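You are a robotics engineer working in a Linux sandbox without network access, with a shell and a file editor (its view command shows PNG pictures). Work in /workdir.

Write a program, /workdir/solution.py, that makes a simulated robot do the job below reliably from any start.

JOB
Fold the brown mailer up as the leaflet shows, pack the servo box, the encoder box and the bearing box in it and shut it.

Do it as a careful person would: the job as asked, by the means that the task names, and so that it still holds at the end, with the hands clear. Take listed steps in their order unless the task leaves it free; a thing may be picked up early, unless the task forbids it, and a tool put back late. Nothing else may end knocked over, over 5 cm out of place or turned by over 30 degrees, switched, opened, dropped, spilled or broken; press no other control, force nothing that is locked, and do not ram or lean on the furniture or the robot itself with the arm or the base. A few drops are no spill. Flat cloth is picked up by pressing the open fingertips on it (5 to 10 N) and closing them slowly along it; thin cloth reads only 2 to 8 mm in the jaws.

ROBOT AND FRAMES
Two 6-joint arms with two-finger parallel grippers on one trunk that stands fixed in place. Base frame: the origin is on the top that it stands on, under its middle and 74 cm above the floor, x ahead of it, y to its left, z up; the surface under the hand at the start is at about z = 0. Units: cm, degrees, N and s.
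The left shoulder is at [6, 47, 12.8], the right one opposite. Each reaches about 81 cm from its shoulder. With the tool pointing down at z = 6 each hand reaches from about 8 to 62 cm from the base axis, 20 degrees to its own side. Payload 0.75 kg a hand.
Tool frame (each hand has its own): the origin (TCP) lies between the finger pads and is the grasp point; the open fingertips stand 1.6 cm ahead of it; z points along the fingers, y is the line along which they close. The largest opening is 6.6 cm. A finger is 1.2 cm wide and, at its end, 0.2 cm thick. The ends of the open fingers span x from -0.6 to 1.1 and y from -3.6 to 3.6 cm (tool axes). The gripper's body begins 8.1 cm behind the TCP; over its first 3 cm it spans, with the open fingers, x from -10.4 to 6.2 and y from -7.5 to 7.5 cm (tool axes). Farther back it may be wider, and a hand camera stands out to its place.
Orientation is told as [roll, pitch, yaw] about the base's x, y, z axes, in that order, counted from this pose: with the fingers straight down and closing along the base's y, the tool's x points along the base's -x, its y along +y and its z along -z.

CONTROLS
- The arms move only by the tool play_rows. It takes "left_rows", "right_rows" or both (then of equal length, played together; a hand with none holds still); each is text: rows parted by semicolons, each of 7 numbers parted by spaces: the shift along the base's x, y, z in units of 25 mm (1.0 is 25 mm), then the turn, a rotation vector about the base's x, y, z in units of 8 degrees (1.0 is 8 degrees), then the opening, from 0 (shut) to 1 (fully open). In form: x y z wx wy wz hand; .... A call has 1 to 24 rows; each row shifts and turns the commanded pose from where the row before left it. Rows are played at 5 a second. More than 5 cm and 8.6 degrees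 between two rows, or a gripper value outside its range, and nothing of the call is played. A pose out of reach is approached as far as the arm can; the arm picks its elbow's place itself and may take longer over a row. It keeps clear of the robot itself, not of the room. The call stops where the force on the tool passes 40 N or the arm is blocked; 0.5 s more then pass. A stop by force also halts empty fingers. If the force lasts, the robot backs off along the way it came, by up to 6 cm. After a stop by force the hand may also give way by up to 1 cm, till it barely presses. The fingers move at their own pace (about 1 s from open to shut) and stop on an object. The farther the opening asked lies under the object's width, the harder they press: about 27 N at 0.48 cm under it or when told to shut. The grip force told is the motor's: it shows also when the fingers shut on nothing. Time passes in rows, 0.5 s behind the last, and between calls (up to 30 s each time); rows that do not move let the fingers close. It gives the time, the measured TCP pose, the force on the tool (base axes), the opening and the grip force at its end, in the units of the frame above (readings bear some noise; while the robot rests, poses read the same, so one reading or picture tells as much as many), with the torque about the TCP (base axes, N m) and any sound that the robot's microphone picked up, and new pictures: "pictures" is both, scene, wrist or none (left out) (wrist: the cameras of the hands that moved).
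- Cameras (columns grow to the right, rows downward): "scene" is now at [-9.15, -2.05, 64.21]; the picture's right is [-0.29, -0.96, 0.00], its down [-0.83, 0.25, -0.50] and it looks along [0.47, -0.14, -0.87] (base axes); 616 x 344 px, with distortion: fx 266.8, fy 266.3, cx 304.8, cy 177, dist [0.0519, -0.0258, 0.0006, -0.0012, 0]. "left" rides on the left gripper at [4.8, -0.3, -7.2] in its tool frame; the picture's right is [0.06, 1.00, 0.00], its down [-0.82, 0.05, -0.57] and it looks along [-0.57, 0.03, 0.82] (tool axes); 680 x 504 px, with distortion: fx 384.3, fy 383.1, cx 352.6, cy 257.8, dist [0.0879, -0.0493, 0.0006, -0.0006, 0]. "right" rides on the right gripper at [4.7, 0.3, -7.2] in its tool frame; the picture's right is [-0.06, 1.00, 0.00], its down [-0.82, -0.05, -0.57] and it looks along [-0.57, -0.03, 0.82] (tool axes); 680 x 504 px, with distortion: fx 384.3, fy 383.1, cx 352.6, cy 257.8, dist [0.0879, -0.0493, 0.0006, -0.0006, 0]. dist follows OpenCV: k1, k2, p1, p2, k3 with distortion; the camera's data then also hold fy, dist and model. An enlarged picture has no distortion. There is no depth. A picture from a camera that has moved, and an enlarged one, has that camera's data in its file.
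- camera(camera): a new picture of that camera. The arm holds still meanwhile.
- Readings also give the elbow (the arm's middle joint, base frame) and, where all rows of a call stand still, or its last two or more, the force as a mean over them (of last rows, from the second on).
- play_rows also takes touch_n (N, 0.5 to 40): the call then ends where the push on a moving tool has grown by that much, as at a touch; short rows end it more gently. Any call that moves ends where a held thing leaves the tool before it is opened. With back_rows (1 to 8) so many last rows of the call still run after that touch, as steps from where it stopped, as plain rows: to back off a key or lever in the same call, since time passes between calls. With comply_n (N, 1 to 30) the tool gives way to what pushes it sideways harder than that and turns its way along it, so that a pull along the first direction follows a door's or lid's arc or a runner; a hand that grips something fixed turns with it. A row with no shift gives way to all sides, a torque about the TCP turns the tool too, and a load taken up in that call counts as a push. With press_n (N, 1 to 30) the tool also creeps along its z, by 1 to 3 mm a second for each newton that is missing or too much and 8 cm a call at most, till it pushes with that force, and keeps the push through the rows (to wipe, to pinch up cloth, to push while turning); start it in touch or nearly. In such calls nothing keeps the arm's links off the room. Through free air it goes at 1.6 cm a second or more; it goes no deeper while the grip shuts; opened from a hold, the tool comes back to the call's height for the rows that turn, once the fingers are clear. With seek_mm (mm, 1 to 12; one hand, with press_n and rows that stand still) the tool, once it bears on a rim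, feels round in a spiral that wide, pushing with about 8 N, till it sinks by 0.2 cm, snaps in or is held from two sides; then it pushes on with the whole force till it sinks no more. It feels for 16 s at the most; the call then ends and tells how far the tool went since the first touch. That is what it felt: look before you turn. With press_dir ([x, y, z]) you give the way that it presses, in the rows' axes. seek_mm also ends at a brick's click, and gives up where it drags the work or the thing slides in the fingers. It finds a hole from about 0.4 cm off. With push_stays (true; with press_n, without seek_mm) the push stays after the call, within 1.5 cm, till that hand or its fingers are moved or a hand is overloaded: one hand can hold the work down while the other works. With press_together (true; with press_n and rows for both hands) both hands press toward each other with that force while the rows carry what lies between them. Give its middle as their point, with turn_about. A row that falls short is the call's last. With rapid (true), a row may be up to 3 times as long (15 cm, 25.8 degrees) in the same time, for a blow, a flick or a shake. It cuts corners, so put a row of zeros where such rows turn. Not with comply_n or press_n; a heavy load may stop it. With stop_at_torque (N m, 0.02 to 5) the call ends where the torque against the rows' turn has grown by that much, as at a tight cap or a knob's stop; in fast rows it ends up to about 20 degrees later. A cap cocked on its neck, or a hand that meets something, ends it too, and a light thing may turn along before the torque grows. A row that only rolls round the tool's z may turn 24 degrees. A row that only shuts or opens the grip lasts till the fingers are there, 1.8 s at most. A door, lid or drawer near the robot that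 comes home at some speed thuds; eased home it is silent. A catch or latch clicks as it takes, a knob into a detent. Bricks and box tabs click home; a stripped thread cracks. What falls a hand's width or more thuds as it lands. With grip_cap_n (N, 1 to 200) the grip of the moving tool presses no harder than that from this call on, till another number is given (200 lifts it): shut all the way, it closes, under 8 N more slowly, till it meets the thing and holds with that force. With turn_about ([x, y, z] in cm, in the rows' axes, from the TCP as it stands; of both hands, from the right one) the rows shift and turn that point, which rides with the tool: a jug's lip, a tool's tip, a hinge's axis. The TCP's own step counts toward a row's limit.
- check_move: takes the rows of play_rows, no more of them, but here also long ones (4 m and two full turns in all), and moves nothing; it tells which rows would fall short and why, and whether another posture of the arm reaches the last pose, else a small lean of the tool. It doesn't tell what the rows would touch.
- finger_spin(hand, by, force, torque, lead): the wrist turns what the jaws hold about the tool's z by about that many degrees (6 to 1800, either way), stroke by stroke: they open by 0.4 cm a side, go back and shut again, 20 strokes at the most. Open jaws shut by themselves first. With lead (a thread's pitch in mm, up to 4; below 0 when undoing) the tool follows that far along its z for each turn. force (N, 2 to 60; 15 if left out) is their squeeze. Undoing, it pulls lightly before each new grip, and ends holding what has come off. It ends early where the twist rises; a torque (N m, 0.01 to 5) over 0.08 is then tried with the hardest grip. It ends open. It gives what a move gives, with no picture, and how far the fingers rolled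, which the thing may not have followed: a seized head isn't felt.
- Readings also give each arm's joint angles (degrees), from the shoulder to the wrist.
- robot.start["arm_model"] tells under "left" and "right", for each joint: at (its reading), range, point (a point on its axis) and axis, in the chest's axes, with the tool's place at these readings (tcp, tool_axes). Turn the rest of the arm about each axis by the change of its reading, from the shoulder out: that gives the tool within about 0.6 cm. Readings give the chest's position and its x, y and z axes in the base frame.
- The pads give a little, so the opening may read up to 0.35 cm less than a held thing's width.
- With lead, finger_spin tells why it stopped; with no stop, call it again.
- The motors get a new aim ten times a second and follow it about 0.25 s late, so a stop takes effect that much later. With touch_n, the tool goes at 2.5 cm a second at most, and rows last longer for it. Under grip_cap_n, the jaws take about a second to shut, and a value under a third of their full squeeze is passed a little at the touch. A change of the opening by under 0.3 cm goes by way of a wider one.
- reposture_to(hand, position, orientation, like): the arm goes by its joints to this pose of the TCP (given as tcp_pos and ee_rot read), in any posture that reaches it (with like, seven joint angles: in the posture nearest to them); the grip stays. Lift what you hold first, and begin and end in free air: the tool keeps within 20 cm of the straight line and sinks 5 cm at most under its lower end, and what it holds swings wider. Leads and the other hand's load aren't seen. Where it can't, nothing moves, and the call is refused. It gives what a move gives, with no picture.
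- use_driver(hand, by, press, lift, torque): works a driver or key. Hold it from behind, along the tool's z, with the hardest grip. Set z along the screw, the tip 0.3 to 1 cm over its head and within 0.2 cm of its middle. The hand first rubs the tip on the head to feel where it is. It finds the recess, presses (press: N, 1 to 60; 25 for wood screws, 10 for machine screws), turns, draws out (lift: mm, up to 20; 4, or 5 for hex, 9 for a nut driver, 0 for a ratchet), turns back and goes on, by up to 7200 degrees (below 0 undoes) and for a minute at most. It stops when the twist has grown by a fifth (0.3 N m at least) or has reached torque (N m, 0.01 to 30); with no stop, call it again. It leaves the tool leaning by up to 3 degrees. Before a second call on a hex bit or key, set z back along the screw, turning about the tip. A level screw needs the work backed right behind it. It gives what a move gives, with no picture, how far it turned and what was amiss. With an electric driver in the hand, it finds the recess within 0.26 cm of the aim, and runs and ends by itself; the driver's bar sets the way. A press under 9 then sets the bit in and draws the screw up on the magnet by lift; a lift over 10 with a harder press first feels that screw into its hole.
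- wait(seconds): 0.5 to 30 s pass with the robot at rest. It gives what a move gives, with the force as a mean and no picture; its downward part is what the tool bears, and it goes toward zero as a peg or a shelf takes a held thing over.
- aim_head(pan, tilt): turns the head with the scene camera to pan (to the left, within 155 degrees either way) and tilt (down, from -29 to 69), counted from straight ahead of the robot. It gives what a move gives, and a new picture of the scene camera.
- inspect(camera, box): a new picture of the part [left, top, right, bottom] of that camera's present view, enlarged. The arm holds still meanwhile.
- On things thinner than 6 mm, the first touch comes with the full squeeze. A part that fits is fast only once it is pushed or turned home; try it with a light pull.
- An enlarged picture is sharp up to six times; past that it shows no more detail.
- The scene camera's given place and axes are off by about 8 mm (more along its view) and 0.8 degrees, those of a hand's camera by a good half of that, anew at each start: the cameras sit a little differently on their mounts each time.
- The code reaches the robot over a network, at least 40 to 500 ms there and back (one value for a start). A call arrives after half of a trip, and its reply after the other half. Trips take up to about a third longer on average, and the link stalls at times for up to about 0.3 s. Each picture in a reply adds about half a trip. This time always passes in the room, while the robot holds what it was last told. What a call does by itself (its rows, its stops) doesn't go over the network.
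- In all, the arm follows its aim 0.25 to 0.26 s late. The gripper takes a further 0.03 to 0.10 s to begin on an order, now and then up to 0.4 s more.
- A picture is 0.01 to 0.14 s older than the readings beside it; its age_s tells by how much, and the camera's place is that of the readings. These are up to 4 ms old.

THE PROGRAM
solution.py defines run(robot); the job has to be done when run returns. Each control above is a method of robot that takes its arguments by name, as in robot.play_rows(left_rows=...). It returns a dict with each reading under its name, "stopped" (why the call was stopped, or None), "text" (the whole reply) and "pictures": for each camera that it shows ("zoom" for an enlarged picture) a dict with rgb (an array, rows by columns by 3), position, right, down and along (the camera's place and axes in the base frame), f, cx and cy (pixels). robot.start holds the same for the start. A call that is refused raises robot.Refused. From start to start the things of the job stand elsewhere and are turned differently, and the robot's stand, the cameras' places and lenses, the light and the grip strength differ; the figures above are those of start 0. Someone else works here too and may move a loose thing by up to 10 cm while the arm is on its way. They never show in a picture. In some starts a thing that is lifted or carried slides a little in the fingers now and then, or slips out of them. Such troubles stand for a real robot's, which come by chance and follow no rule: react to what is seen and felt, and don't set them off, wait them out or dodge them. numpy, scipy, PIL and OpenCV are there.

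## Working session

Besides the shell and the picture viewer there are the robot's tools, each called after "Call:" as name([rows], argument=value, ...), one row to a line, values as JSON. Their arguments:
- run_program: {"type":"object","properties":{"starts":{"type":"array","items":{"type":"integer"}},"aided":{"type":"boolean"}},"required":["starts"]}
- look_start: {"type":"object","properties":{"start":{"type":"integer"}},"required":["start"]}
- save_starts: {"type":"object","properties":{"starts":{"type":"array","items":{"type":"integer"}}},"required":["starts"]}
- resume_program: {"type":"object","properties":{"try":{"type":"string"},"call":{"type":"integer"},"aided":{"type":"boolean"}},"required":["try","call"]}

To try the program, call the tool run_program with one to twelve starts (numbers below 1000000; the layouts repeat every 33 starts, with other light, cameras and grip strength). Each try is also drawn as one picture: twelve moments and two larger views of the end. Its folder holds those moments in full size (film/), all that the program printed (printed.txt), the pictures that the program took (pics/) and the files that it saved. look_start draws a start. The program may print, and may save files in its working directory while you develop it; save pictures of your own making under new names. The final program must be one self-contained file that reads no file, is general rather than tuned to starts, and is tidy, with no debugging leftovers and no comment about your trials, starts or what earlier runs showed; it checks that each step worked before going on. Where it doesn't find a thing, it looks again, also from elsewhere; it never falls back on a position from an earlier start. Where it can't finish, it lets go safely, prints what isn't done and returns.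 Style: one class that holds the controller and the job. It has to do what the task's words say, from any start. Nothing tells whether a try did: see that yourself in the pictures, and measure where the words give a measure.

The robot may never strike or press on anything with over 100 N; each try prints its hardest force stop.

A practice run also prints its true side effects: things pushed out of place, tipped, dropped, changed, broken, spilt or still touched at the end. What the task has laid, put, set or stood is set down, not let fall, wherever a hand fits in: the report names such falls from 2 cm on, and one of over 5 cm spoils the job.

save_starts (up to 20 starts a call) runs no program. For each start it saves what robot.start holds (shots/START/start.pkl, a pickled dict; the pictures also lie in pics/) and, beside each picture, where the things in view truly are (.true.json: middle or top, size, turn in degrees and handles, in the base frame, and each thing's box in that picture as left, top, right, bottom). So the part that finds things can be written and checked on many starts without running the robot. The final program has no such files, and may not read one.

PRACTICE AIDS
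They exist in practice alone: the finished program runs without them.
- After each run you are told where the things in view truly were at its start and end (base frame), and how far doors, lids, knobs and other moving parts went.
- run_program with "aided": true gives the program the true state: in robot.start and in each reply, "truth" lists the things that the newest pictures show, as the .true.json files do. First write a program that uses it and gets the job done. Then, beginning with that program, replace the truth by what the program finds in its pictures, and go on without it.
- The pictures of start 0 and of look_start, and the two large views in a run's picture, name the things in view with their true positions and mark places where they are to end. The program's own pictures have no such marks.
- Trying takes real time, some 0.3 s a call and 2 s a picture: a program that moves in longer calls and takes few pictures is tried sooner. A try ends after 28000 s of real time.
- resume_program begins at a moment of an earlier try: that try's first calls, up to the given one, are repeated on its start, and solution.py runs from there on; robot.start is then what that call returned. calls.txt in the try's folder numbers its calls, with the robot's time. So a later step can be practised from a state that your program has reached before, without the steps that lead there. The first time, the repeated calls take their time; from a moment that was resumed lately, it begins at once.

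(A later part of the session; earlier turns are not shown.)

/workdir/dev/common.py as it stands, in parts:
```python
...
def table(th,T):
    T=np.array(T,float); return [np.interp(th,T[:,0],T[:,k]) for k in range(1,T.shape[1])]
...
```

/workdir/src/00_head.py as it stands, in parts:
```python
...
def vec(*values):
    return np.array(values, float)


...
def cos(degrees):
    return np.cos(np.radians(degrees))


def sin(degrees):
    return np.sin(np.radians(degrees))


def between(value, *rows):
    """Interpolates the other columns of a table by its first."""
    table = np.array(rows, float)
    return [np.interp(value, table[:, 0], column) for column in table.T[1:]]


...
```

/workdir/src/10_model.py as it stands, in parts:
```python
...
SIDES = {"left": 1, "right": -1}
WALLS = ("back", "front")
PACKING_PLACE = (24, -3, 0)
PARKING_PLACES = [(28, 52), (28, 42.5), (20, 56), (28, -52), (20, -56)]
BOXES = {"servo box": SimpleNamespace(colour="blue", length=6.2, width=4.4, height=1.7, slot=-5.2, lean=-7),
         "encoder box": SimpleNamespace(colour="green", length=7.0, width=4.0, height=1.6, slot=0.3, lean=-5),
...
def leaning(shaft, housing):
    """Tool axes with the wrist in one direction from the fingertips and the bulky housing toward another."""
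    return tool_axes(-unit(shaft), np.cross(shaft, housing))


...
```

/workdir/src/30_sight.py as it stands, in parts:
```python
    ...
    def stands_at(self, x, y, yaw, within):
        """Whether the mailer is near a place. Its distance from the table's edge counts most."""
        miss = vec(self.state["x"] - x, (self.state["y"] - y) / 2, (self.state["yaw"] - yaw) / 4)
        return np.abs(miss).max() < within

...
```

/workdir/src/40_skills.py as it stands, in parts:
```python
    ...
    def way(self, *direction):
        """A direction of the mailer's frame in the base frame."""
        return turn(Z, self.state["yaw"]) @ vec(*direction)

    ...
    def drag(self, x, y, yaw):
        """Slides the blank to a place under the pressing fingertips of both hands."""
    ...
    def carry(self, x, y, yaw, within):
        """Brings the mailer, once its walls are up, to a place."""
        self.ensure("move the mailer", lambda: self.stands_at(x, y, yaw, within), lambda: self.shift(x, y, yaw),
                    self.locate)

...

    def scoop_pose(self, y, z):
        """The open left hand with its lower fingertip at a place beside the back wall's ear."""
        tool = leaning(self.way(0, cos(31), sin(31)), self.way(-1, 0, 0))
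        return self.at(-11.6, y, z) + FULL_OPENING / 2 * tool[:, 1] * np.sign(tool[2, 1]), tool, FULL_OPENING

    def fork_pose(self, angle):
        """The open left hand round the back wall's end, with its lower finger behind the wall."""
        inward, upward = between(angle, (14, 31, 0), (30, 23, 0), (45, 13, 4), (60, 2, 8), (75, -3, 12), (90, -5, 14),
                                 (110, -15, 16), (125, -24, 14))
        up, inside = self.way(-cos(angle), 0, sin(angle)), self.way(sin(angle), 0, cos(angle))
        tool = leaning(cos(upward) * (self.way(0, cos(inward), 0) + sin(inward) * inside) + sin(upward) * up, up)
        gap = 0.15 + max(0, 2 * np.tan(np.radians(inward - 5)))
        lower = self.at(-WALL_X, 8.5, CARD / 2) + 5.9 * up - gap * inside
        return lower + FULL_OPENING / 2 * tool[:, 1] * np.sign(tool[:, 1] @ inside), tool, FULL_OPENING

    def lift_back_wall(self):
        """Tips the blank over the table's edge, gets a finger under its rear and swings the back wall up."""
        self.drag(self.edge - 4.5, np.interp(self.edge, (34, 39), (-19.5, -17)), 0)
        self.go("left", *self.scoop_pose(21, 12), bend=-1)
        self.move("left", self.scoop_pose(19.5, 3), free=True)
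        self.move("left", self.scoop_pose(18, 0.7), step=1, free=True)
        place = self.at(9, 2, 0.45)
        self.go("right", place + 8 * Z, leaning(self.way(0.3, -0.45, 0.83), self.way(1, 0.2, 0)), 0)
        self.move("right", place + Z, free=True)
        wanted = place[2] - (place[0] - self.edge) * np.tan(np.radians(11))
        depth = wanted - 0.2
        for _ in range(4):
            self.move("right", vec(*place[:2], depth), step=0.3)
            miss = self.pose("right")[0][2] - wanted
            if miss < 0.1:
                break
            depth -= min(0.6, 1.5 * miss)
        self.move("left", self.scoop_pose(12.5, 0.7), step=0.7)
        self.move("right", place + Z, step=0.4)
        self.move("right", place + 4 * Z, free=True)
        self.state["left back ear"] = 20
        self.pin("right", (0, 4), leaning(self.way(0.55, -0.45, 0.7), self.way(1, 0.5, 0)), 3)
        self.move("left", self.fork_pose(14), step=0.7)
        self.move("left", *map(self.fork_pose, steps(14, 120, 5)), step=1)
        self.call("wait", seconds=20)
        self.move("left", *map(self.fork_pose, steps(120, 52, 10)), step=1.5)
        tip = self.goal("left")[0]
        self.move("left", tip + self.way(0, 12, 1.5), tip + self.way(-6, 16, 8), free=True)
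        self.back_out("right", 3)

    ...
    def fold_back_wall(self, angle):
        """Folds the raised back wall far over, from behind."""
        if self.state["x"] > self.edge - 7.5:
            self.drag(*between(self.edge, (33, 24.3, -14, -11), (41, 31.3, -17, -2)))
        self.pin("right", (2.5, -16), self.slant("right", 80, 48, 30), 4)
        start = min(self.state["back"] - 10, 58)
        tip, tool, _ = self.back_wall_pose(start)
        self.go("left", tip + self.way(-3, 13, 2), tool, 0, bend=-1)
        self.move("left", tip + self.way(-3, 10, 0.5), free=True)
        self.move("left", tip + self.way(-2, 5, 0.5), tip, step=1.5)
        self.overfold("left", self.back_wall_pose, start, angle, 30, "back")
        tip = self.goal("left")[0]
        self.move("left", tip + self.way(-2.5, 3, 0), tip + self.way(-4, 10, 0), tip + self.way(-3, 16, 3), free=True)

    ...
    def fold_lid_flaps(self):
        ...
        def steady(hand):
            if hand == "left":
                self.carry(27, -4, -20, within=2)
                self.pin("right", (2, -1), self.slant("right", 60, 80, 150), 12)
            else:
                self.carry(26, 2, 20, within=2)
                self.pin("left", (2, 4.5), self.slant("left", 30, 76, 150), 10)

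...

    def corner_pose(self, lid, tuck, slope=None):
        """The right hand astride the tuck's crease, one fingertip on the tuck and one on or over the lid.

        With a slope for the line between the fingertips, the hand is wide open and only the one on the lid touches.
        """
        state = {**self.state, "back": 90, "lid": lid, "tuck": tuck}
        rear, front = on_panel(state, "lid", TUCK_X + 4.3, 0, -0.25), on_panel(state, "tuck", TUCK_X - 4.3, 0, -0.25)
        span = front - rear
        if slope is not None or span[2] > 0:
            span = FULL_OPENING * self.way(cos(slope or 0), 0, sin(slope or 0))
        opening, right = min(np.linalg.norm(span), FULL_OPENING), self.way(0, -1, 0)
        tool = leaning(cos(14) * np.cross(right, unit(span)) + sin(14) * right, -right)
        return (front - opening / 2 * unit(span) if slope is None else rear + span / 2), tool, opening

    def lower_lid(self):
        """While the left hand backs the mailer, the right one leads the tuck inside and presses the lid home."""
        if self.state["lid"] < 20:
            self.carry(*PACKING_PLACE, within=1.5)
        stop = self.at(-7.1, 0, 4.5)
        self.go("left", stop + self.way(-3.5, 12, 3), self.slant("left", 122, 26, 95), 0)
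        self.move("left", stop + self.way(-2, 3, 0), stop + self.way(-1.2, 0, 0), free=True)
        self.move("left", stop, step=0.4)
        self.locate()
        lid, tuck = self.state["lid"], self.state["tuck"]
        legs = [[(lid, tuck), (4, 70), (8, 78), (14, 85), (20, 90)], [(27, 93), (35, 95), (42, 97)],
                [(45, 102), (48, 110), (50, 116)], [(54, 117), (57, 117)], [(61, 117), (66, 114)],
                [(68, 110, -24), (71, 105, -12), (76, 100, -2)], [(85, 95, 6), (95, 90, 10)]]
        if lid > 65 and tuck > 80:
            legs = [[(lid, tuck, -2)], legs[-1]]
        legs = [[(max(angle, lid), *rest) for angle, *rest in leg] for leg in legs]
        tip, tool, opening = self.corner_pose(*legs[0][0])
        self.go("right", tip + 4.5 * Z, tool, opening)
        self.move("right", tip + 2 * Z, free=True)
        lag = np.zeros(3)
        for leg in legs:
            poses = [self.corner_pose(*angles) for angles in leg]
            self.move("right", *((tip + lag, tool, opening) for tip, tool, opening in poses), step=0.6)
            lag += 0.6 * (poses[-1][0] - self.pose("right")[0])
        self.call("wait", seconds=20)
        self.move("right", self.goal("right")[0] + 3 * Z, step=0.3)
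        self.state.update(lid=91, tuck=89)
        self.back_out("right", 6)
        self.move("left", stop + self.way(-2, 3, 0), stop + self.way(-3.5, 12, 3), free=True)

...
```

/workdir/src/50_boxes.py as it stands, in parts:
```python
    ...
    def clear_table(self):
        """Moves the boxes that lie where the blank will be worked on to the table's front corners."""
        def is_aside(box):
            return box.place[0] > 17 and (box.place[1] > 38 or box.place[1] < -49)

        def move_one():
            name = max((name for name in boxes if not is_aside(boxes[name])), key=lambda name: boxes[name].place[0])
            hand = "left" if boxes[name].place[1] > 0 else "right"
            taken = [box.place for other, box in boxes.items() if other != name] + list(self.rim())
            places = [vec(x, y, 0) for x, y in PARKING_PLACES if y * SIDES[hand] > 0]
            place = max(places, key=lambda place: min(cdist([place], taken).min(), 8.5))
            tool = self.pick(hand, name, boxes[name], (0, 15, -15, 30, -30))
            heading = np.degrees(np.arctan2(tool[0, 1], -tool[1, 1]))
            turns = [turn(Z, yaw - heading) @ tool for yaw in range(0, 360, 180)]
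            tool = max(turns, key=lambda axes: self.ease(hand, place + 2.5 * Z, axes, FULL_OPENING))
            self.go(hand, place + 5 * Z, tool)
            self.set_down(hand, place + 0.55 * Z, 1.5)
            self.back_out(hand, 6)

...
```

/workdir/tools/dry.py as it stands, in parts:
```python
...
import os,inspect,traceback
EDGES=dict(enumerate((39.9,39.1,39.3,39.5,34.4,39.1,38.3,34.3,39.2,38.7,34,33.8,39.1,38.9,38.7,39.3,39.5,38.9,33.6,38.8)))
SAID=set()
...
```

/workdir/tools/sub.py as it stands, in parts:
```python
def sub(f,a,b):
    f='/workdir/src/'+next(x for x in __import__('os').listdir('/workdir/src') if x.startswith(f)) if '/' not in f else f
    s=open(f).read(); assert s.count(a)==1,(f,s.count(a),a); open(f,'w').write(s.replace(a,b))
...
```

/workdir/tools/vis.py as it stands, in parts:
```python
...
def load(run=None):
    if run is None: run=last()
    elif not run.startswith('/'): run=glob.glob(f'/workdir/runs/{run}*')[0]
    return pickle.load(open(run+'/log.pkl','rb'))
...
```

```bash
cd /workdir && cat src/30_sight.py; sed -n 1,60p src/00_head.py
```

```text
    # ---------------------------------------------------------------- seeing

    def look(self, camera, box=None):
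        """Takes a picture, of a part of the camera's view if a box is given."""
        if box is None:
            return self.view(camera, self.call("camera", camera=camera)["pictures"][camera])
        return self.view(camera, self.call("inspect", camera=camera, box=box)["pictures"]["zoom"])

    def view(self, camera, picture):
        """A picture made ready for measuring, with the camera's place on its mount and the arms that it shows."""
        rgb, focal = picture["rgb"], picture["f"]
        lens = np.array([[focal, 0, picture["cx"]], [0, picture.get("fy", focal), picture["cy"]], [0, 0, 1]])
        if picture.get("dist") is not None:
            rgb = cv2.undistort(rgb, lens, vec(*picture["dist"]))
        eye, axes = vec(*picture["position"]), np.column_stack([picture[key] for key in ("right", "down", "along")])
        joints = {hand: (arm.q, arm.opening) for hand, arm in self.arms.items()}
        view = SimpleNamespace(camera=camera, lens=lens, size=vec(*rgb.shape[1::-1]), rgb=rgb, maps=card_maps(rgb),
                               eye=eye, axes=axes, joints=joints)
        if camera in HANDS:
            tcp, tool = forward(self.arms[camera], self.arms[camera].q)[:2]
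            view.eye, view.axes = (eye - tcp) @ tool, tool.T @ axes
        return view

    def camera_pose(self, view):
        """Where the camera truly was, and its axes."""
        mount = self.mounts[view.camera]
        eye, axes = view.eye + view.axes @ mount[:3], view.axes @ from_rotvec(mount[3:])
        if view.camera not in HANDS:
            return eye, axes
        arm = self.arms[view.camera]
        tcp, tool = forward(arm, view.joints[view.camera][0] + arm.offsets)[:2]
        return tcp + tool @ eye, tool @ axes

    def project(self, view, points):
        """The pixels at which points show in a view."""
        eye, axes = self.camera_pose(view)
        seen = (points - eye) @ axes @ view.lens.T
        return seen[..., :2] / np.maximum(seen[..., 2:], 1e-3)

    def in_sight(self, view, points):
        """Which points lie in a picture and not behind the robot."""
        eye, pixels = self.camera_pose(view)[0], self.project(view, points)
        seen = np.all((pixels > 8) & (pixels < view.size - 8), axis=1)
        for hand, (q, opening) in view.joints.items():
            centres, radii = arm_spheres(self.arms[hand], q, opening)
            seen &= ~behind(eye, points, centres, radii + (0.3 if hand == view.camera else 0.7))
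        return seen & ~behind(eye, points, np.linspace(vec(0, 0, 0), vec(-9, 0, 30), 12), np.linspace(5, 3, 12))

    def match(self, view, state, reach):
        """Finds the visible rims of the mailer in a picture, up to so many pixels from where a state puts them."""
        rots, shifts = stacked_poses(state)
        eye = self.camera_pose(view)[0]
        normals, outs = rots[RIM_PANEL, :, 2], turned(rots[RIM_PANEL], RIM_OUT)
        places = turned(rots[RIM_PANEL], RIM_PLACE) + shifts[RIM_PANEL]
        aside = np.cross(np.cross(normals, outs), places - eye)
        aside *= (np.sign(dot(aside, outs)) / (np.linalg.norm(aside, axis=1) + 1e-9))[:, None]
        depth = np.linalg.norm(places - eye, axis=1)
        share, beyond = first_hit(eye, places + 0.55 * aside, rots, shifts)
        outline = np.isinf(share)
        seen = (first_hit(eye, places + 0.1 * aside, rots, shifts)[0] > 1 - 0.5 / depth) & self.in_sight(view, places)
        seen &= outline | (np.abs(dot(normals, rots[beyond, :, 2])) < 0.9)
        if seen.sum() < 10:
            return None
        face = (outline * np.sign(dot(normals, aside)) * CARD / 2)[seen, None]
        panels, local, outline = RIM_PANEL[seen], RIM_PLACE[seen] + face * Z, outline[seen]
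        places = places[seen] + face * normals[seen]
        pixels = self.project(view, places)
        across = (self.project(view, places + 0.05 * np.cross(normals, outs)[seen]) - pixels) @ [[0, 1], [-1, 0]]
        across *= (np.sign(dot(across, self.project(view, places + 0.05 * aside[seen]) - pixels))
                   / (np.linalg.norm(across, axis=1) + 1e-9))[:, None]
        offsets = np.arange(-reach - 2, reach + 2.1, 0.5)
        lines = pixels[:, None] + offsets[:, None] * across[:, None]
        brown, light = (sample(view.maps[name], lines) for name in ("brown", "light"))
        jumps = np.where(outline[:, None], (brown[:, :-8] - brown[:, 8:]) / 0.2,
                         np.abs(light[:, :-8] - light[:, 8:]) / 0.15 * (np.minimum(brown[:, :-8], brown[:, 8:]) > 0.3))
        best = (jumps * (1 - 0.3 * np.abs(offsets[4:-4]) / reach)).argmax(1)
        miss, found = offsets[best + 4], jumps[np.arange(len(best)), best] > 1
        lines = pixels[:, None] + (miss[:, None] + np.arange(-3.5, 3.6, 0.5))[..., None] * across[:, None]
        fall = np.maximum(-np.diff(sample(view.maps["warmth"], lines)), 0.01) ** 2
        miss = miss + outline * (fall @ np.arange(-3.25, 3.3, 0.5)) / fall.sum(1)
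        close = found & (np.abs(miss) < 1.5 + 0.12 * view.lens[0, 0] / depth[seen])
        spacing = 0.45 * view.lens[0, 0] / depth[seen]
        share = 1 / np.maximum(1.5 - cdist(pixels, pixels) / spacing[:, None], 0).sum(1) * 2.5
        return SimpleNamespace(view=view, panels=panels[found], local=local[found], across=across[found],
                               pixels=(pixels + miss[:, None] * across)[found],
                               weight=(share * np.where(outline, 1, 0.4))[found],
                               score=share @ np.where(outline, 2.0 * close - 1, 0.7 * close - 0.25),
                               support=share @ (close & outline) / max(share @ outline, 1))

    def fit(self, views, state, unknowns, reaches=(28, 20, 12, 6, 4)):
        """Adjusts unknowns, each (holder, key, expected value, spread), till the mailer's rims match the views."""
        def misses():
            rots, shifts = stacked_poses(state)
            return np.concatenate([dot(self.project(m.view, turned(rots[m.panels], m.local) + shifts[m.panels])
                                       - m.pixels, m.across) for m in matches])

        for reach in reaches:
            matches = [m for m in (self.match(view, state, reach) for view in views) if m]
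            if not matches:
                return -np.inf, 0.0
            miss, weight, slopes = misses(), np.concatenate([m.weight for m in matches]) / 9, []
            for holder, key, _, spread in unknowns:
                holder[key] += 0.01 * spread
                slopes.append((misses() - miss) / 0.01)
                holder[key] -= 0.01 * spread
            slopes, step = np.array(slopes), np.zeros(len(unknowns))
            strain = vec(*((holder[key] - expected) / spread for holder, key, expected, spread in unknowns))
            for scale in reach * vec(0.6, 0.4, 0.3, 0.25, 0.25):
                weighted = slopes * weight / (1 + ((miss + step @ slopes) / scale) ** 2)
                step = np.linalg.solve(weighted @ slopes.T + np.eye(len(step)), -weighted @ miss - strain)
            for (holder, key, _, spread), change in zip(unknowns, step):
                holder[key] += change * spread
        return sum(m.score for m in matches), np.mean([m.support for m in matches])

    def misfit(self, view, state):
        """How many points of a grid over a picture are brown where a state has no card, or the other way round."""
        eye, axes = self.camera_pose(view)
        pixels = np.stack(np.meshgrid(*(np.arange(10, size - 10, 11) for size in view.size)), axis=-1)
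        rays = np.c_[pixels.reshape(-1, 2), np.ones(pixels.size // 2)] @ np.linalg.inv(view.lens).T @ axes.T
        points = eye + rays * (eye[2] / np.maximum(-rays[:, 2:], 0.1))
        card = np.isfinite(first_hit(eye, points, *stacked_poses(state))[0])
        return np.sum((card != (sample(view.maps["brown"], pixels).ravel() > 0.27)) & self.in_sight(view, points))

    def best_state(self, views, guesses, spreads):
        """Of several guesses at the mailer's state, each fitted to the views, the best, and how well it fits."""
        fits = []
        for guess in guesses:
            state = {**self.state, **guess}
            unknowns = [(state, key, state[key], spread) for key, spread in spreads.items()]
            score, support = self.fit(views, state, unknowns)
            fits.append((score - sum(self.misfit(view, state) for view in views), support, state))
        _, support, state = max(fits, key=lambda fit: fit[0])
        return state, support

    def plan_view(self, view, name, middle, yaw, height, half, cell):
        """A colour map as it would look from straight above: rows along a frame's y, columns along its x."""
        y, x = np.meshgrid(*(np.arange(-round(size / cell), round(size / cell) + 1) * cell for size in half[::-1]),
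                           indexing="ij")
        points = np.stack([x, y, 0 * x], axis=-1) @ turn(Z, yaw).T + vec(*middle[:2], height)
        pixels = self.project(view, points)
        return sample(view.maps[name], pixels), points, np.all((pixels > 0) & (pixels < view.size), axis=2)

    def spot_blank(self, view):
        """Finds the flat blank in a view of the table."""
        brown, points, seen = self.plan_view(view, "brown", (15, 0), 0, CARD, (32, 60), 0.5)
        card = cv2.morphologyEx(((brown > 0.3) & seen).astype(np.uint8), cv2.MORPH_OPEN, np.ones((7, 7)))
        count, labels, stats, _ = cv2.connectedComponentsWithStats(card)
        if count < 2:
            return self.state, 0.0
        x, y, _ = points[labels == 1 + stats[1:, cv2.CC_STAT_AREA].argmax()].mean(0)
        guesses = [dict(x=x + 4 * cos(yaw), y=y + 4 * sin(yaw), yaw=yaw) for yaw in range(-180, 180, 15)]
        return self.best_state([view], guesses, dict(x=10, y=10, yaw=30))

    def spot_edge(self, view):
        """How far ahead the table's front edge lies, or None if a view does not show it."""
        light, points, seen = self.plan_view(view, "light", (40, 0), 0, 0, (16, 52), 0.1)
        brown = self.plan_view(view, "brown", (40, 0), 0, 0, (16, 52), 0.1)[0]
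        values = np.exp(light)
        rise = (values[:, 8:] - values[:, :-8]) * (seen & (brown < 0.2))[:, :-8]
        rise *= (light[:, 8:] - light[:, :-8] > 0.25) & (brown[:, 8:] < 0.2)
        best = rise.argmax(1)
        marks = points[np.arange(len(best)), best + 4][rise.max(1) > 0]
        if len(marks) < 150:
            return None
        ahead = marks[(cdist(marks[:, :1], marks[:, :1]) < 0.4).sum(1).argmax(), 0]
        near = np.abs(marks[:, 0] - ahead) < 0.6
        return np.median(marks[near, 0]) if near.sum() > 150 else None

    def match_top(self, view, box, near):
        """The place and turn near a point at which a view looks most like a small box's top."""
        templates = label_template(box.length, box.width, 0.12)

        def placed(yaw):
            light, points, _ = self.plan_view(view, "light", near, yaw, near[2], (7.5, 5.5), 0.12)
            tint = np.clip(self.plan_view(view, box.colour, near, yaw, near[2], (7.5, 5.5), 0.12)[0], 0, 0.4)
            likeness = sum(cv2.matchTemplate(image, template, cv2.TM_CCOEFF_NORMED) / 2
                           for image, template in zip((light, tint), templates))
            cell = np.add(np.unravel_index(likeness.argmax(), likeness.shape), np.array(templates[0].shape) // 2)
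            return SimpleNamespace(place=points[tuple(cell)] * vec(1, 1, 0), yaw=yaw, likeness=likeness.max())

        rough = max(map(placed, range(0, 360, 10)), key=lambda match: match.likeness)
        return max(map(placed, rough.yaw + np.arange(-7, 8)), key=lambda match: match.likeness)

    def spot_box(self, view, name, middle, half, floor=0.0, least=0.55):
        """The place and turn of a small box that lies within a half length and width of a point, or None."""
        box, matches = BOXES[name], []
        view.maps[box.colour] = colour_map(view.rgb, box.colour)
        tint, points, seen = self.plan_view(view, box.colour, middle, 0, floor + box.height, half, 0.25)
        tint = cv2.blur(np.clip(tint, 0, 0.5) * seen, (9, 9))
        while tint.max() > 0.09 and len(matches) < 3:
            peak = points[np.unravel_index(tint.argmax(), tint.shape)]
            matches.append(self.match_top(view, box, peak))
            tint[np.linalg.norm(points - peak, axis=2) < 5] = 0
        return max((match for match in matches if match.likeness > least), key=lambda m: m.likeness, default=None)

    def camera_unknowns(self, camera):
        """What is not known of a camera's place: the errors of its mount and of the joints that carry it."""
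        if camera == "scene":
            return [(self.mounts[camera], i, 0.0, spread) for i, spread in enumerate((0.8, 0.8, 1.2, 0.8, 0.8, 0.8))]
        return ([(self.mounts[camera], i, 0.0, spread) for i, spread in enumerate((0.3, 0.3, 0.4, 0.5, 0.5, 0.5))]
                + [(self.arms[camera].offsets, i, 0.0, spread) for i, spread in enumerate((1, 1, 1, 2.5, 2.5, 2.5))])

    def fit_hand(self, views):
        """Fits a hand's errors to its pictures of the flat blank, from several guesses at its newest picture's aim."""
        hand = views[-1].camera
        mount, offsets = self.mounts[hand], self.arms[hand].offsets
        before, fits = (mount.copy(), offsets.copy()), []
        for tilt, pan in [(0, 0)] if len(views) > 2 else [(a, b) for a in (0, -6, 6) for b in (0, -6, 6)]:
            mount[:], offsets[:] = before[0] + vec(0, 0, 0, tilt, pan, 0), before[1]
            fits.append((*self.fit(views, self.state, self.camera_unknowns(hand), (40, 30, 20, 12, 8)),
                         mount.copy(), offsets.copy()))
        _, _, mount[:], offsets[:] = max(fits, key=lambda fit: fit[0])

    def look_at(self, points):
        """Takes a picture of the part of the scene camera's view that holds given points."""
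        pixels = self.project(self.overview, points)
        middle = (pixels.min(0) + pixels.max(0)) / 2
        half = np.minimum(np.maximum(np.ptp(pixels, axis=0) / 2 + 22, (130, 73)), self.overview.size / 2)
        middle = np.clip(middle, half, self.overview.size - half)
        return self.look("scene", [int(value) for value in (*(middle - half), *(middle + half))])

    def rim(self):
        """Points along the rims of the mailer as it stands now."""
        rots, shifts = stacked_poses(self.state)
        return turned(rots[RIM_PANEL], RIM_PLACE) + shifts[RIM_PANEL]

    def viewpoint(self, hand, target, direction, distance, roll):
        """The pose that puts a hand's camera at a distance from a target, which then shows above the fingertips."""
        tool = leaning(direction, turn(direction, roll) @ -Z) @ turn(Y, 20)
        return target + distance * direction + tool @ (TIP * Z - self.cameras[hand].eye), tool

    def peer(self, hand, target, directions, distance):
        """Takes a picture of a target with a hand's camera, from the easiest of several directions."""
        poses = [self.viewpoint(hand, target, unit(direction), distance, roll)
                 for direction in directions for roll in range(-150, 181, 30)]
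        here = self.goal(hand)[1]
        self.go(hand, *max(poses, key=lambda pose: min(self.ease(hand, *pose, FULL_OPENING), 4)
                           - np.linalg.norm(to_rotvec(pose[1] @ here.T)) / 200), FULL_OPENING)
        return self.look(hand)

    def locate(self, angles=None, others=(), hand=None, target=None):
        """Measures where the mailer stands, and the angles named, each given with its expected value and spread.

        Other guesses may be given beside the expected one; after a surprise they are tried on top of it as well.
        With a hand, that one's camera looks at a target too.
        """
        angles = angles or {}
        self.state.update({name: expected for name, (expected, _) in angles.items()})
        sagging = "lid" if self.state["left inner"] > 60 else "back"
        spreads = {"x": 4, "y": 4, "yaw": 12, sagging: 3, **{name: spread for name, (_, spread) in angles.items()}}
        views = []
        if hand:
            ways = [self.way(x, SIDES[hand] * y, z) for x, y, z in ((0.5, 0.6, 0.8), (0.3, 0.7, 0.8), (0.6, 0.45, 0.7))]
            views.append(self.peer(hand, target, ways, 26))
        views.append(self.look_at(self.rim()))
        guesses = [{}, *others]
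        state, support = self.best_state(views, guesses, spreads)
        if any(abs(state[name] - expected) > 2 * spread for name, (expected, spread) in angles.items()):
            state, support = self.best_state(views, [{**state, **guess} for guess in guesses], spreads)
        if support < 0.8:
            state, support = self.search(views + [self.look("scene")], guesses, spreads)
        if support < 0.5:
            raise RuntimeError("the mailer is not seen as it should be")
        self.state = state

    def has_moved(self, within, angles=None):
        """Looks whether the mailer has left the place where it was last seen."""
        place = [self.state[key] for key in ("x", "y", "yaw")]
        self.locate(angles)
        return not self.stands_at(*place, within)

    def stands_at(self, x, y, yaw, within):
        """Whether the mailer is near a place. Its distance from the table's edge counts most."""
        miss = vec(self.state["x"] - x, (self.state["y"] - y) / 2, (self.state["yaw"] - yaw) / 4)
        return np.abs(miss).max() < within

    def search(self, views, guesses, spreads):
        """Looks for the mailer all round the place where it was."""
        moves = [dict(x=self.state["x"] + x, y=self.state["y"] + y, yaw=self.state["yaw"] + yaw)
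                 for x in (0, -6, 6) for y in (0, -6, 6) for yaw in (0, -20, 20)]
        state, _ = self.best_state(views[-1:], [{**guess, **move} for guess in guesses for move in moves], spreads)
        place = {key: state[key] for key in ("x", "y", "yaw")}
        return self.best_state(views, [state] + [{**guess, **place} for guess in guesses], spreads)

    def find_blank(self):
        """Turns the head to the table and finds the flat blank on it."""
        for errors in (*self.mounts.values(), *(arm.offsets for arm in self.arms.values())):
            errors[:] = 0
        self.overview = self.view("scene", self.call("aim_head", pan=0, tilt=69)["pictures"]["scene"])
        for _ in range(3):
            self.state, _ = self.spot_blank(self.overview)
            place = [(self.state, key, self.state[key], 5) for key in ("x", "y", "yaw")]
            support = self.fit([self.overview], self.state, place + self.camera_unknowns("scene"), (8, 4, 4))[1]
            for hand in HANDS:
                self.stand_by(hand)
            if support > 0.6:
                return
            self.overview = self.look("scene")
        raise RuntimeError("the flat mailer is not found")

    def calibration_poses(self, hand, count):
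        """Easy poses with the wrist at very different angles, from which a hand's camera sees much of the blank."""
        random, rim, poses, joints = np.random.default_rng(1), self.rim(), [], []
        for _ in range(2000):
            target = self.at(random.uniform(-8, 10), SIDES[hand] * random.uniform(-6, 16), 0)
            bearing, tilt = random.uniform(0, 360), random.uniform(5, 50)
            direction = vec(sin(tilt) * cos(bearing), sin(tilt) * sin(bearing), cos(tilt))
            tip, tool = self.viewpoint(hand, target, direction, random.uniform(22, 30), random.uniform(0, 360))
            if tip[2] > 10 and self.ease(hand, tip, tool, FULL_OPENING) > 1.5:
                q = self.posture(hand, tip, tool)
                view = SimpleNamespace(**{**vars(self.cameras[hand]), "joints": {hand: (q, FULL_OPENING)}})
                if self.room(hand, FULL_OPENING)(q) > 5 and self.in_sight(view, rim).sum() > 330:
                    poses.append((tip, tool))
                    joints.append(q * vec(2, 2, 1.5, 1, 1.5, 0.6))
            if len(poses) == 6 * count:
                break
        if len(poses) < count:
            raise RuntimeError(f"the {hand} hand gets no good view of the blank")
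        chosen = [int(np.argmax([tip[2] for tip, _ in poses]))]
        while len(chosen) < count:
            chosen.append(cdist(joints, np.array(joints)[chosen]).min(1).argmax())
        return [poses[i] for i in chosen[:1] + sorted(chosen[1:], key=lambda i: joints[i][3])]

    def calibrate(self):
        """Finds the errors of both arms' joints and of all cameras' mounts from pictures of the flat blank."""
        views = [self.look_at(self.rim())]
        for hand in HANDS:
            own = []
            for pose in self.calibration_poses(hand, 9):
                self.go(hand, *pose, FULL_OPENING)
                own.append(self.look(hand))
                self.fit_hand(own)
            self.stand_by(hand)
            views += own
        views.append(self.look_at(self.rim()))
        unknowns = [(self.state, key, self.state[key], 5) for key in ("x", "y", "yaw")]
        unknowns += [unknown for camera in self.mounts for unknown in self.camera_unknowns(camera)]
        self.fit(views, self.state, unknowns, (12, 8, 5, 4, 4))
        supports = [getattr(self.match(view, self.state, 4), "support", 0) for view in views]
        self.edge = self.spot_edge(views[-1]) or self.spot_edge(self.look("scene")) or self.edge
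        if np.percentile(supports, 15) < 0.7:
            raise RuntimeError("the cameras do not agree on where the blank lies")
        if self.edge == FAR_EDGE:
            raise RuntimeError("the table's edge is not seen")
"""Folds a roll-end mailer from its flat blank, packs three small boxes in it and shuts it.

Flat card offers the fingers no edge to get under, so each panel is first brought over the table's
front edge. Creases spring back, so each is folded well past square and held, while the other hand
pins the mailer down. The mailer is followed in the pictures with a model of its hinged panels.

Units are cm and degrees. The mailer's own frame has its origin in the middle of the floor,
x toward the front wall (the one with the notch) and z up.
"""
import re
from types import SimpleNamespace

import cv2
import numpy as np
from scipy.optimize import least_squares
from scipy.spatial.distance import cdist
from scipy.spatial.transform import Rotation

HANDS = ("left", "right")
OTHER = {"left": "right", "right": "left"}
JOINTS = [0, 1, 3, 4, 5, 6]
FULL_OPENING = 6.6
TIP = 1.6
X, Y, Z = np.eye(3)
DOWN = [0, 0, -1]
STAY = (None, None, None)
MAST, BASE = 4.0, 15.2
FAR_EDGE = 45.0
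REACH_PER_DEGREE = np.array([0.8, 0.8, 0.7, 0.3, 0.4, 0.2])
FOLDED = np.array([180, 180, 160, 180, 180, 180])

# How far each joint trails its aim: dead band, its growth with the weight's torque, and sag.
DEAD_BAND = np.array([0.2, 0.42, 0.45, 0.32, 0.3, 0.32])
DEAD_BAND_PER_NM = np.array([0, 0.12, 0, 0, 0, 0])
SAG_PER_NM = np.array([0, 0.22, 0.08, 0.66, 0.3, 0])


def vec(*values):
    return np.array(values, float)


def unit(v):
    v = np.asarray(v, float)
    return v / np.linalg.norm(v)


def cos(degrees):
    return np.cos(np.radians(degrees))


def sin(degrees):
    return np.sin(np.radians(degrees))


def between(value, *rows):
    """Interpolates the other columns of a table by its first."""
    table = np.array(rows, float)
    return [np.interp(value, table[:, 0], column) for column in table.T[1:]]
```

```bash
cd /workdir && ls runs | tail -14; ls runs/076_start20 runs/076_start20/pics | head -60; cat runs/076_start20/printed.txt; cat tools/sub.py; cat tools/build.py
```

```text
075_start67
075_start68
075_start70
075_start78
076_start20
076_start21
076_start22
076_start23
076_start24
076_start25
076_start26
076_start27
076_start28
076_start29
runs/076_start20:
calls.txt
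film
film.png
pics
printed.txt
solution.py

runs/076_start20/pics:
000_left.json
000_left.png
000_right.json
000_right.png
000_scene.json
000_scene.png
001_scene.json
001_scene.png
005_zoom.json
005_zoom.png
008_left.json
008_left.png
012_left.json
012_left.png
015_left.json
015_left.png
021_left.json
021_left.png
025_left.json
025_left.png
028_left.json
028_left.png
032_left.json
032_left.png
034_left.json
034_left.png
037_left.json
037_left.png
043_right.json
043_right.png
047_right.json
047_right.png
050_right.json
050_right.png
052_right.json
052_right.png
056_right.json
056_right.png
060_right.json
060_right.png
063_right.json
063_right.png
065_right.json
065_right.png
069_right.json
069_right.png
071_zoom.json
071_zoom.png
072_scene.json
072_scene.png
075_right.json
Trying to lift the back wall: the left hand falls short of its way.
Trying to lift the back wall: the left hand falls short of its way.
Trying to lift the back wall: the left hand falls short of its way.
Stopped, could not lift the back wall. Not done: raising the front and back wall, folding the ears, locking the side walls, folding the lid's flaps, packing the boxes, shutting the lid.
def sub(f,a,b):
    f='/workdir/src/'+next(x for x in __import__('os').listdir('/workdir/src') if x.startswith(f)) if '/' not in f else f
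    s=open(f).read(); assert s.count(a)==1,(f,s.count(a),a); open(f,'w').write(s.replace(a,b))
def cut(f,a,b,new):
    f='/workdir/src/'+next(x for x in __import__('os').listdir('/workdir/src') if x.startswith(f)) if '/' not in f else f
    s=open(f).read(); assert s.count(a)==1,(f,s.count(a),a); i=s.index(a); j=s.index(b,i+1) if b else len(s); open(f,'w').write(s[:i]+new+s[j:])
"""build.py            -> final solution.py
   build.py dev [k=v]  -> with logging (resume=run:call, stop=stage number, do=python code)"""
import sys,glob
files=sorted(glob.glob('/workdir/src/*.py')); s=''.join(open(f).read() for f in files)
if len(sys.argv)>1: s+='\nOPT=%r\n'%dict(a.split('=',1) for a in sys.argv[2:])+open('/workdir/dev/logged.py').read()
compile(s,'solution.py','exec')
open('/workdir/solution.py','w').write(s)
```

View /workdir/shots/20/pics/000_scene.png

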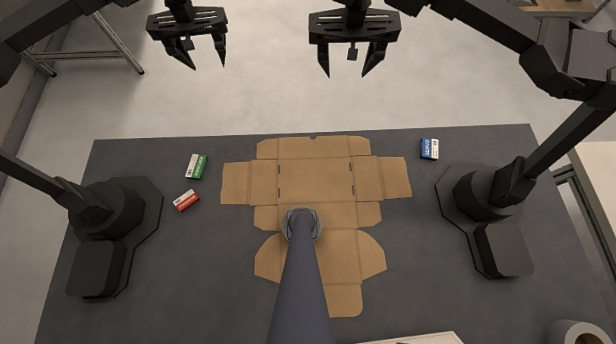

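```bash
cd /workdir && cat > /tmp/e1.py <<'E'
exec(open('/workdir/tools/sub.py').read())
sub('40','''    def scoop_pose(self, y, z):
        """The open left hand with its lower fingertip at a place beside the back wall's ear."""
        tool = leaning(self.way(0, cos(31), sin(31)), self.way(-1, 0, 0))
''','''    def dodge(self):
        """The angle by which the left hand turns forward to pass the camera's mast, where the table's edge is near."""
        return np.interp(self.edge, (24.5, 33.5), (27, 0))

    def scoop_pose(self, y, z):
        """The open left hand with its lower fingertip at a place beside the back wall's ear."""
        tool = leaning(self.way(np.tan(np.radians(self.dodge())), cos(31), sin(31)), self.way(-1, 0, 0))
''')
sub('40','''        inward, upward = between(angle, (14, 31, 0), (30, 23, 0), (45, 13, 4), (60, 2, 8), (75, -3, 12), (90, -5, 14),
                                 (110, -15, 16), (125, -24, 14))
''','''        inward, upward = between(angle, (14, 31, -self.dodge()), (30, 23, -0.6 * self.dodge()), (45, 13, 4), (60, 2, 8),
                                 (75, -3, 12), (90, -5, 14), (110, -15, 16), (125, -24, 14))
''')
sub('40','''        self.drag(self.edge - 4.5, np.interp(self.edge, (34, 39), (-19.5, -17)), 0)
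''','''        self.drag(self.edge - 4.5, np.interp(self.edge, (29.5, 34, 39), (-22.5, -19.5, -17)), -0.45 * self.dodge())
''')
sub('40','''        if self.state["x"] > self.edge - 7.5:
            self.drag(*between(self.edge, (33, 24.3, -14, -11), (41, 31.3, -17, -2)))
''','''        place = between(self.edge, (24.5, 20, -12, -20), (29, 24.3, -14, -11), (33, 24.3, -14, -11), (41, 31.3, -17, -2))
        if not self.stands_at(*place, 2):
            self.drag(*place)
''')
sub('40','self.carry(27, -4, -20, within=2)','self.carry(min(27, self.edge - 5), -4, -20, within=2)')
sub('40','self.carry(26, 2, 20, within=2)','self.carry(min(26, self.edge - 5), 2, 20, within=2)')
sub('40','self.carry(*PACKING_PLACE, within=1.5)','self.carry(*self.packing_place(), within=1.5)')
sub('50','self.carry(*PACKING_PLACE, within=1.5)','self.carry(*self.packing_place(), within=1.5)')
sub('40','''    def corner_pose(self''','''    def packing_place(self):
        """The mailer's place for packing and shutting it, with all its floor on the table."""
        return between(self.edge, (24.5, 17.5, 3, -12), (31, 24, -3, 0))

    def corner_pose(self''')
sub('10','PACKING_PLACE = (24, -3, 0)\n','')
sub('10','PARKING_PLACES = [(28, 52), (28, 42.5), (20, 56), (28, -52), (20, -56)]\n','')
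sub('50','''        def is_aside(box):
            return box.place[0] > 17 and (box.place[1] > 38 or box.place[1] < -49)
''','''        ahead, right = between(self.edge, (24.5, 21, -61), (29.5, 25.5, -56), (33.5, 28, -52))
        spots = [vec(ahead, 50, 0), vec(ahead, 41, 0), vec(ahead, 59, 0), vec(ahead, right, 0), vec(ahead, right - 9, 0)]

        def is_aside(box):
            return box.place[0] > 17 and (box.place[1] > 38 or box.place[1] < right + 3)
''')
sub('50','''            places = [vec(x, y, 0) for x, y in PARKING_PLACES if y * SIDES[hand] > 0]
''','''            places = [spot for spot in spots if spot[1] * SIDES[hand] > 0]
''')
sub('/workdir/tools/dry.py','33.6,38.8)','33.6,38.8,29.4,34.5,39,39,39,39,39,39,39,39)')
E
python3 /tmp/e1.py; python3 tools/dry.py 20; python3 - <<'E'
import json,glob
for n in list(range(30)):
    T=json.load(open(glob.glob(f'/workdir/shots/{n}/pics/*scene.true.json')[0]))
    T=T if isinstance(T,list) else T.get('things',T)
    print(n,[(t['name'][:5],t['centre'][:2],t.get('yaw')) for t in T if t['name'] in('brown mailer','servo box','encoder box','bearing box')], [ (t['name'],t['centre'][:2]) for t in T if 'centre' in t and not t['name'].startswith('brown') and 'box' not in t['name']])
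E
```

```text
   20 left ['fold_back_wall', 'w'] folded 163 [ 60.   7. 163. -21. -71. -18.]
   20 left ['fold_ear', 'fold'] jump [ 64.   0. 149. 128.  26. -59.]
   20 right ['fold_ear', 'fold'] jump [ 64.   0. 149. 128.  26. -59.]
The mailer is folded, packed and shut.
20 calls 439 pics 88 sum 947061.504 16s
0 [('brown', [16.5, -6.5], 65.0), ('servo', [24.3, -42.4], 20.0), ('encod', [29.3, 23.5], -157.0), ('beari', [12.9, 20.9], 94.0)] []
1 [('brown', [19.6, -4.1], 90.0), ('servo', [28.1, -50.8], 49.0), ('encod', [31.8, 18.3], 112.0), ('beari', [1.8, 20.1], 39.0)] []
2 [('brown', [22.1, -9.5], 90.0), ('servo', [24.8, -49.2], -103.0), ('encod', [10.1, 16.5], -176.0), ('beari', [30.8, 25.7], 0.0)] []
3 [('brown', [26.9, -11.2], 112.0), ('servo', [20.1, -45.0], -133.0), ('encod', [22.8, 25.1], -129.0), ('beari', [10.3, 32.3], -127.0)] []
4 [('brown', [22.0, -3.1], 85.0), ('servo', [19.5, -35.8], -45.0), ('encod', [18.9, 27.8], 60.0), ('beari', [26.8, 29.1], -69.0)] []
5 [('brown', [27.7, -6.7], 103.0), ('servo', [21.3, -42.9], 14.0), ('encod', [32.6, 23.6], -113.0), ('beari', [18.4, 30.7], 174.0)] []
6 [('brown', [21.2, -9.5], 98.0), ('servo', [27.6, -53.1], -153.0), ('encod', [6.2, 29.9], -47.0), ('beari', [28.4, 28.7], 19.0)] []
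7 [('brown', [14.7, 15.3], 107.0), ('servo', [24.1, -34.7], 23.0), ('encod', [26.7, 40.9], -166.0), ('beari', [31.2, 25.5], 90.0)] []
8 [('brown', [17.5, -5.9], 123.0), ('servo', [30.2, -42.6], -100.0), ('encod', [31.8, 28.2], -5.0), ('beari', [14.2, 22.1], 93.0)] []
9 [('brown', [20.0, -5.8], 78.0), ('servo', [23.4, -52.2], 113.0), ('encod', [9.1, 20.8], 119.0), ('beari', [20.6, 28.7], 130.0)] []
10 [('brown', [16.7, -12.8], 75.0), ('servo', [20.8, -47.6], 126.0), ('encod', [24.7, 35.5], 27.0), ('beari', [17.0, 21.7], -72.0)] []
11 [('brown', [17.3, 0.4], 59.0), ('servo', [21.1, -35.5], 94.0), ('encod', [19.8, 27.8], -87.0), ('beari', [11.0, 34.3], -148.0)] []
12 [('brown', [20.4, -1.0], 108.0), ('servo', [33.0, -41.7], -100.0), ('encod', [15.7, 33.7], 175.0), ('beari', [27.2, 25.8], -157.0)] []
13 [('brown', [16.5, -9.0], 94.0), ('servo', [21.6, -51.0], 49.0), ('encod', [24.3, 34.1], 85.0), ('beari', [16.9, 25.1], 107.0)] []
14 [('brown', [19.3, -6.4], 83.0), ('servo', [24.8, -43.6], -92.0), ('encod', [24.1, 33.7], -10.0), ('beari', [34.9, 18.8], -24.0)] []
15 [('brown', [22.5, -2.3], 123.0), ('servo', [5.5, -31.3], -37.0), ('encod', [23.6, 26.5], 69.0), ('beari', [1.9, 24.3], -77.0)] []
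16 [('brown', [20.8, -14.1], 105.0), ('servo', [22.9, -50.8], 110.0), ('encod', [33.4, 31.6], -3.0), ('beari', [8.8, 31.3], 82.0)] []
17 [('brown', [23.9, -3.4], 91.0), ('servo', [27.7, -38.9], 1.0), ('encod', [18.7, 30.0], 54.0), ('beari', [6.1, 19.1], -124.0)] []
18 [('brown', [21.1, -5.9], 108.0), ('servo', [21.4, -45.8], -12.0), ('encod', [22.3, 29.8], 150.0), ('beari', [3.5, 23.1], -82.0)] []
19 [('brown', [28.1, -13.4], 82.0), ('servo', [20.9, -46.4], -125.0), ('encod', [31.9, 26.4], 67.0), ('beari', [10.1, 20.5], 117.0)] []
20 [('brown', [13.4, -4.2], 90.0), ('servo', [21.2, -37.5], -13.0), ('encod', [18.4, 28.8], 170.0), ('beari', [8.6, 30.3], 128.0)] []
21 [('brown', [17.9, -5.1], 111.0), ('servo', [22.6, -39.5], -140.0), ('encod', [26.1, 20.8], 115.0), ('beari', [9.1, 30.8], -82.0)] []
22 [('brown', [23.0, -0.7], 66.0), ('servo', [31.0, -42.0], 70.0), ('encod', [19.4, 25.9], 46.0), ('beari', [21.5, 36.7], 121.0)] []
23 [('brown', [17.2, -11.2], 61.0), ('servo', [26.0, -41.5], -29.0), ('encod', [32.5, 27.6], -170.0), ('beari', [29.2, 18.0], 178.0)] []
24 [('brown', [21.7, 1.3], 90.0), ('servo', [26.6, -30.6], 80.0), ('encod', [8.7, 25.7], -41.0), ('beari', [34.2, 26.0], 13.0)] []
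25 [('brown', [19.3, -13.4], 107.0), ('servo', [29.8, -44.5], 155.0), ('encod', [31.8, 20.0], -126.0), ('beari', [21.9, 23.0], 100.0)] []
26 [('brown', [19.4, 0.2], 120.0), ('servo', [31.7, -43.1], -11.0), ('encod', [4.8, 31.5], -65.0), ('beari', [24.8, 39.3], 55.0)] []
27 [('brown', [21.0, -14.5], 66.0), ('servo', [22.3, -47.6], -117.0), ('encod', [21.5, 27.5], -101.0), ('beari', [17.4, 13.6], -106.0)] []
28 [('brown', [20.6, -9.6], 81.0), ('servo', [24.6, -50.9], -162.0), ('encod', [33.0, 25.4], 109.0), ('beari', [9.4, 24.9], -29.0)] []
29 [('brown', [17.4, -13.0], 63.0), ('servo', [18.9, -42.5], 89.0), ('encod', [25.8, 22.8], 60.0), ('beari', [12.3, 24.7], -72.0)] []
```

```bash
cd /workdir && cat > /tmp/e2.py <<'E'
exec(open('/workdir/tools/sub.py').read())
sub('50','''        spots = [vec(ahead, 50, 0), vec(ahead, 41, 0), vec(ahead, 59, 0), vec(ahead, right, 0), vec(ahead, right - 9, 0)]
''','''        spots = [vec(ahead, y, 0) for y in (51.5, 42, right, right - 9.5)]
''')
sub('50','''            return box.place[0] > 17 and (box.place[1] > 38 or box.place[1] < right + 3)
''','''            return box.place[0] > 17 and any(abs(box.place[1] - spot[1]) < 3.5 for spot in spots)
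''')
E
python3 /tmp/e2.py; python3 tools/dry.py 4 18 1 & V=1 python3 tools/dry.py 20 > /tmp/d20.txt; wait; grep -n "fold_back_wall\|fold_ear\|overfold" /tmp/d20.txt | head -60
```

```text
   4 draw_out
   4 left ['stow', 'w'] reach 57 [63. 40. 56. 17. 87. 61.]
The mailer is folded, packed and shut.
4 calls 447 pics 89 sum 941336.861 17s
   18 draw_out
   18 left ['fold_back_wall', 'w'] folded 162 [ 61.   7. 162. -19. -71. -18.]
The mailer is folded, packed and shut.
18 calls 445 pics 89 sum 928003.086 17s
The mailer is folded, packed and shut.
1 calls 431 pics 86 sum 915063.565 16s
101:      left ['go', 'fold_back_wall'] 12 [ 25. -10. 115.   0.  35.   0.]
102:      left ['go', 'fold_back_wall'] 18 [ 66.  14. 159. -21. -72.  -9.]
103:      left ['fold_back_wall', 'w'] 2 [ 71.  20. 154. -16. -72. -10.]
104:      left ['fold_back_wall', 'w'] 8 [ 76.  27. 132. -12. -58.  -7.]
105:      left ['overfold', 'fold_back_wall'] 23 [ 79.  32.  98.  76. -17. -64.]
106:      left ['overfold', 'fold_back_wall'] 1 [ 79.  32.  97.  75. -17. -63.]
107:      left ['overfold', 'fold_back_wall'] 18 [ 76.  26. 131.  -5. -59. -20.]
108:   20 left ['fold_back_wall', 'w'] folded 163 [ 60.   7. 163. -21. -71. -18.]
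109:      left ['fold_back_wall', 'w'] 8 [ 60.   7. 163. -21. -71. -18.]
124:      right ['overfold', 'fold_front_wall'] 21 [ 42.  23. 110.  64.  53. -93.]
125:      right ['overfold', 'fold_front_wall'] 1 [ 42.  23. 110.  65.  53. -93.]
126:      right ['overfold', 'fold_front_wall'] 18 [ 32.  30. 101.  69.  65. -99.]
148:      left ['go', 'fold_ear'] 15 [ 64. -18. 145.  75.  21.  -2.]
149:   20 left ['fold_ear', 'fold'] jump [ 64.   0. 149. 128.  26. -59.]
150:      left ['fold_ear', 'fold'] 4 [ 64.   0. 149. 128.  26. -59.]
151:      left ['fold_ear', 'fold'] 4 [ 66.   4. 144. 127.  24. -56.]
152:      left ['overfold', 'fold_ear'] 26 [ 53.  24. 108.  69.  49. -26.]
153:      left ['overfold', 'fold_ear'] 1 [ 53.  25. 108.  68.  50. -26.]
154:      left ['overfold', 'fold_ear'] 18 [ 50.  14. 128.  89.  36. -36.]
155:      left ['fold_ear', 'fold'] 5 [ 38.  -7. 134.  67.  47. -18.]
157:      left ['go', 'fold_ear'] 6 [ 29.  28.  84.  51.  80. -21.]
158:      left ['fold_ear', 'fold'] 4 [ 30.  36.  88.  54.  72. -29.]
159:      left ['fold_ear', 'fold'] 4 [ 33.  36.  87.  55.  70. -27.]
160:      left ['overfold', 'fold_ear'] 27 [ 55.  20. 116.  95.  22. -25.]
161:      left ['overfold', 'fold_ear'] 1 [ 55.  21. 115.  95.  22. -25.]
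162:      left ['overfold', 'fold_ear'] 18 [ 44.  18. 120.  79.  42. -31.]
163:      left ['fold_ear', 'fold'] 5 [ 32.   1. 126.  63.  53. -20.]
184:      right ['go', 'fold_ear'] 15 [ 64. -18. 145.  75.  21.  -2.]
185:   20 right ['fold_ear', 'fold'] jump [ 64.   0. 149. 128.  26. -59.]
186:      right ['fold_ear', 'fold'] 4 [ 64.   0. 149. 128.  26. -59.]
187:      right ['fold_ear', 'fold'] 4 [ 66.   4. 144. 127.  24. -56.]
188:      right ['overfold', 'fold_ear'] 26 [ 53.  24. 108.  69.  49. -26.]
189:      right ['overfold', 'fold_ear'] 1 [ 53.  25. 108.  68.  50. -26.]
190:      right ['overfold', 'fold_ear'] 18 [ 50.  14. 128.  89.  36. -36.]
191:      right ['fold_ear', 'fold'] 5 [ 38.  -7. 134.  67.  47. -18.]
193:      right ['go', 'fold_ear'] 6 [ 29.  28.  84.  51.  80. -21.]
194:      right ['fold_ear', 'fold'] 4 [ 30.  36.  88.  54.  72. -29.]
195:      right ['fold_ear', 'fold'] 4 [ 33.  36.  87.  55.  70. -27.]
196:      right ['overfold', 'fold_ear'] 27 [ 55.  20. 116.  95.  22. -25.]
197:      right ['overfold', 'fold_ear'] 1 [ 55.  21. 115.  95.  22. -25.]
198:      right ['overfold', 'fold_ear'] 18 [ 44.  18. 120.  79.  42. -31.]
199:      right ['fold_ear', 'fold'] 5 [ 32.   1. 126.  63.  53. -20.]
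```

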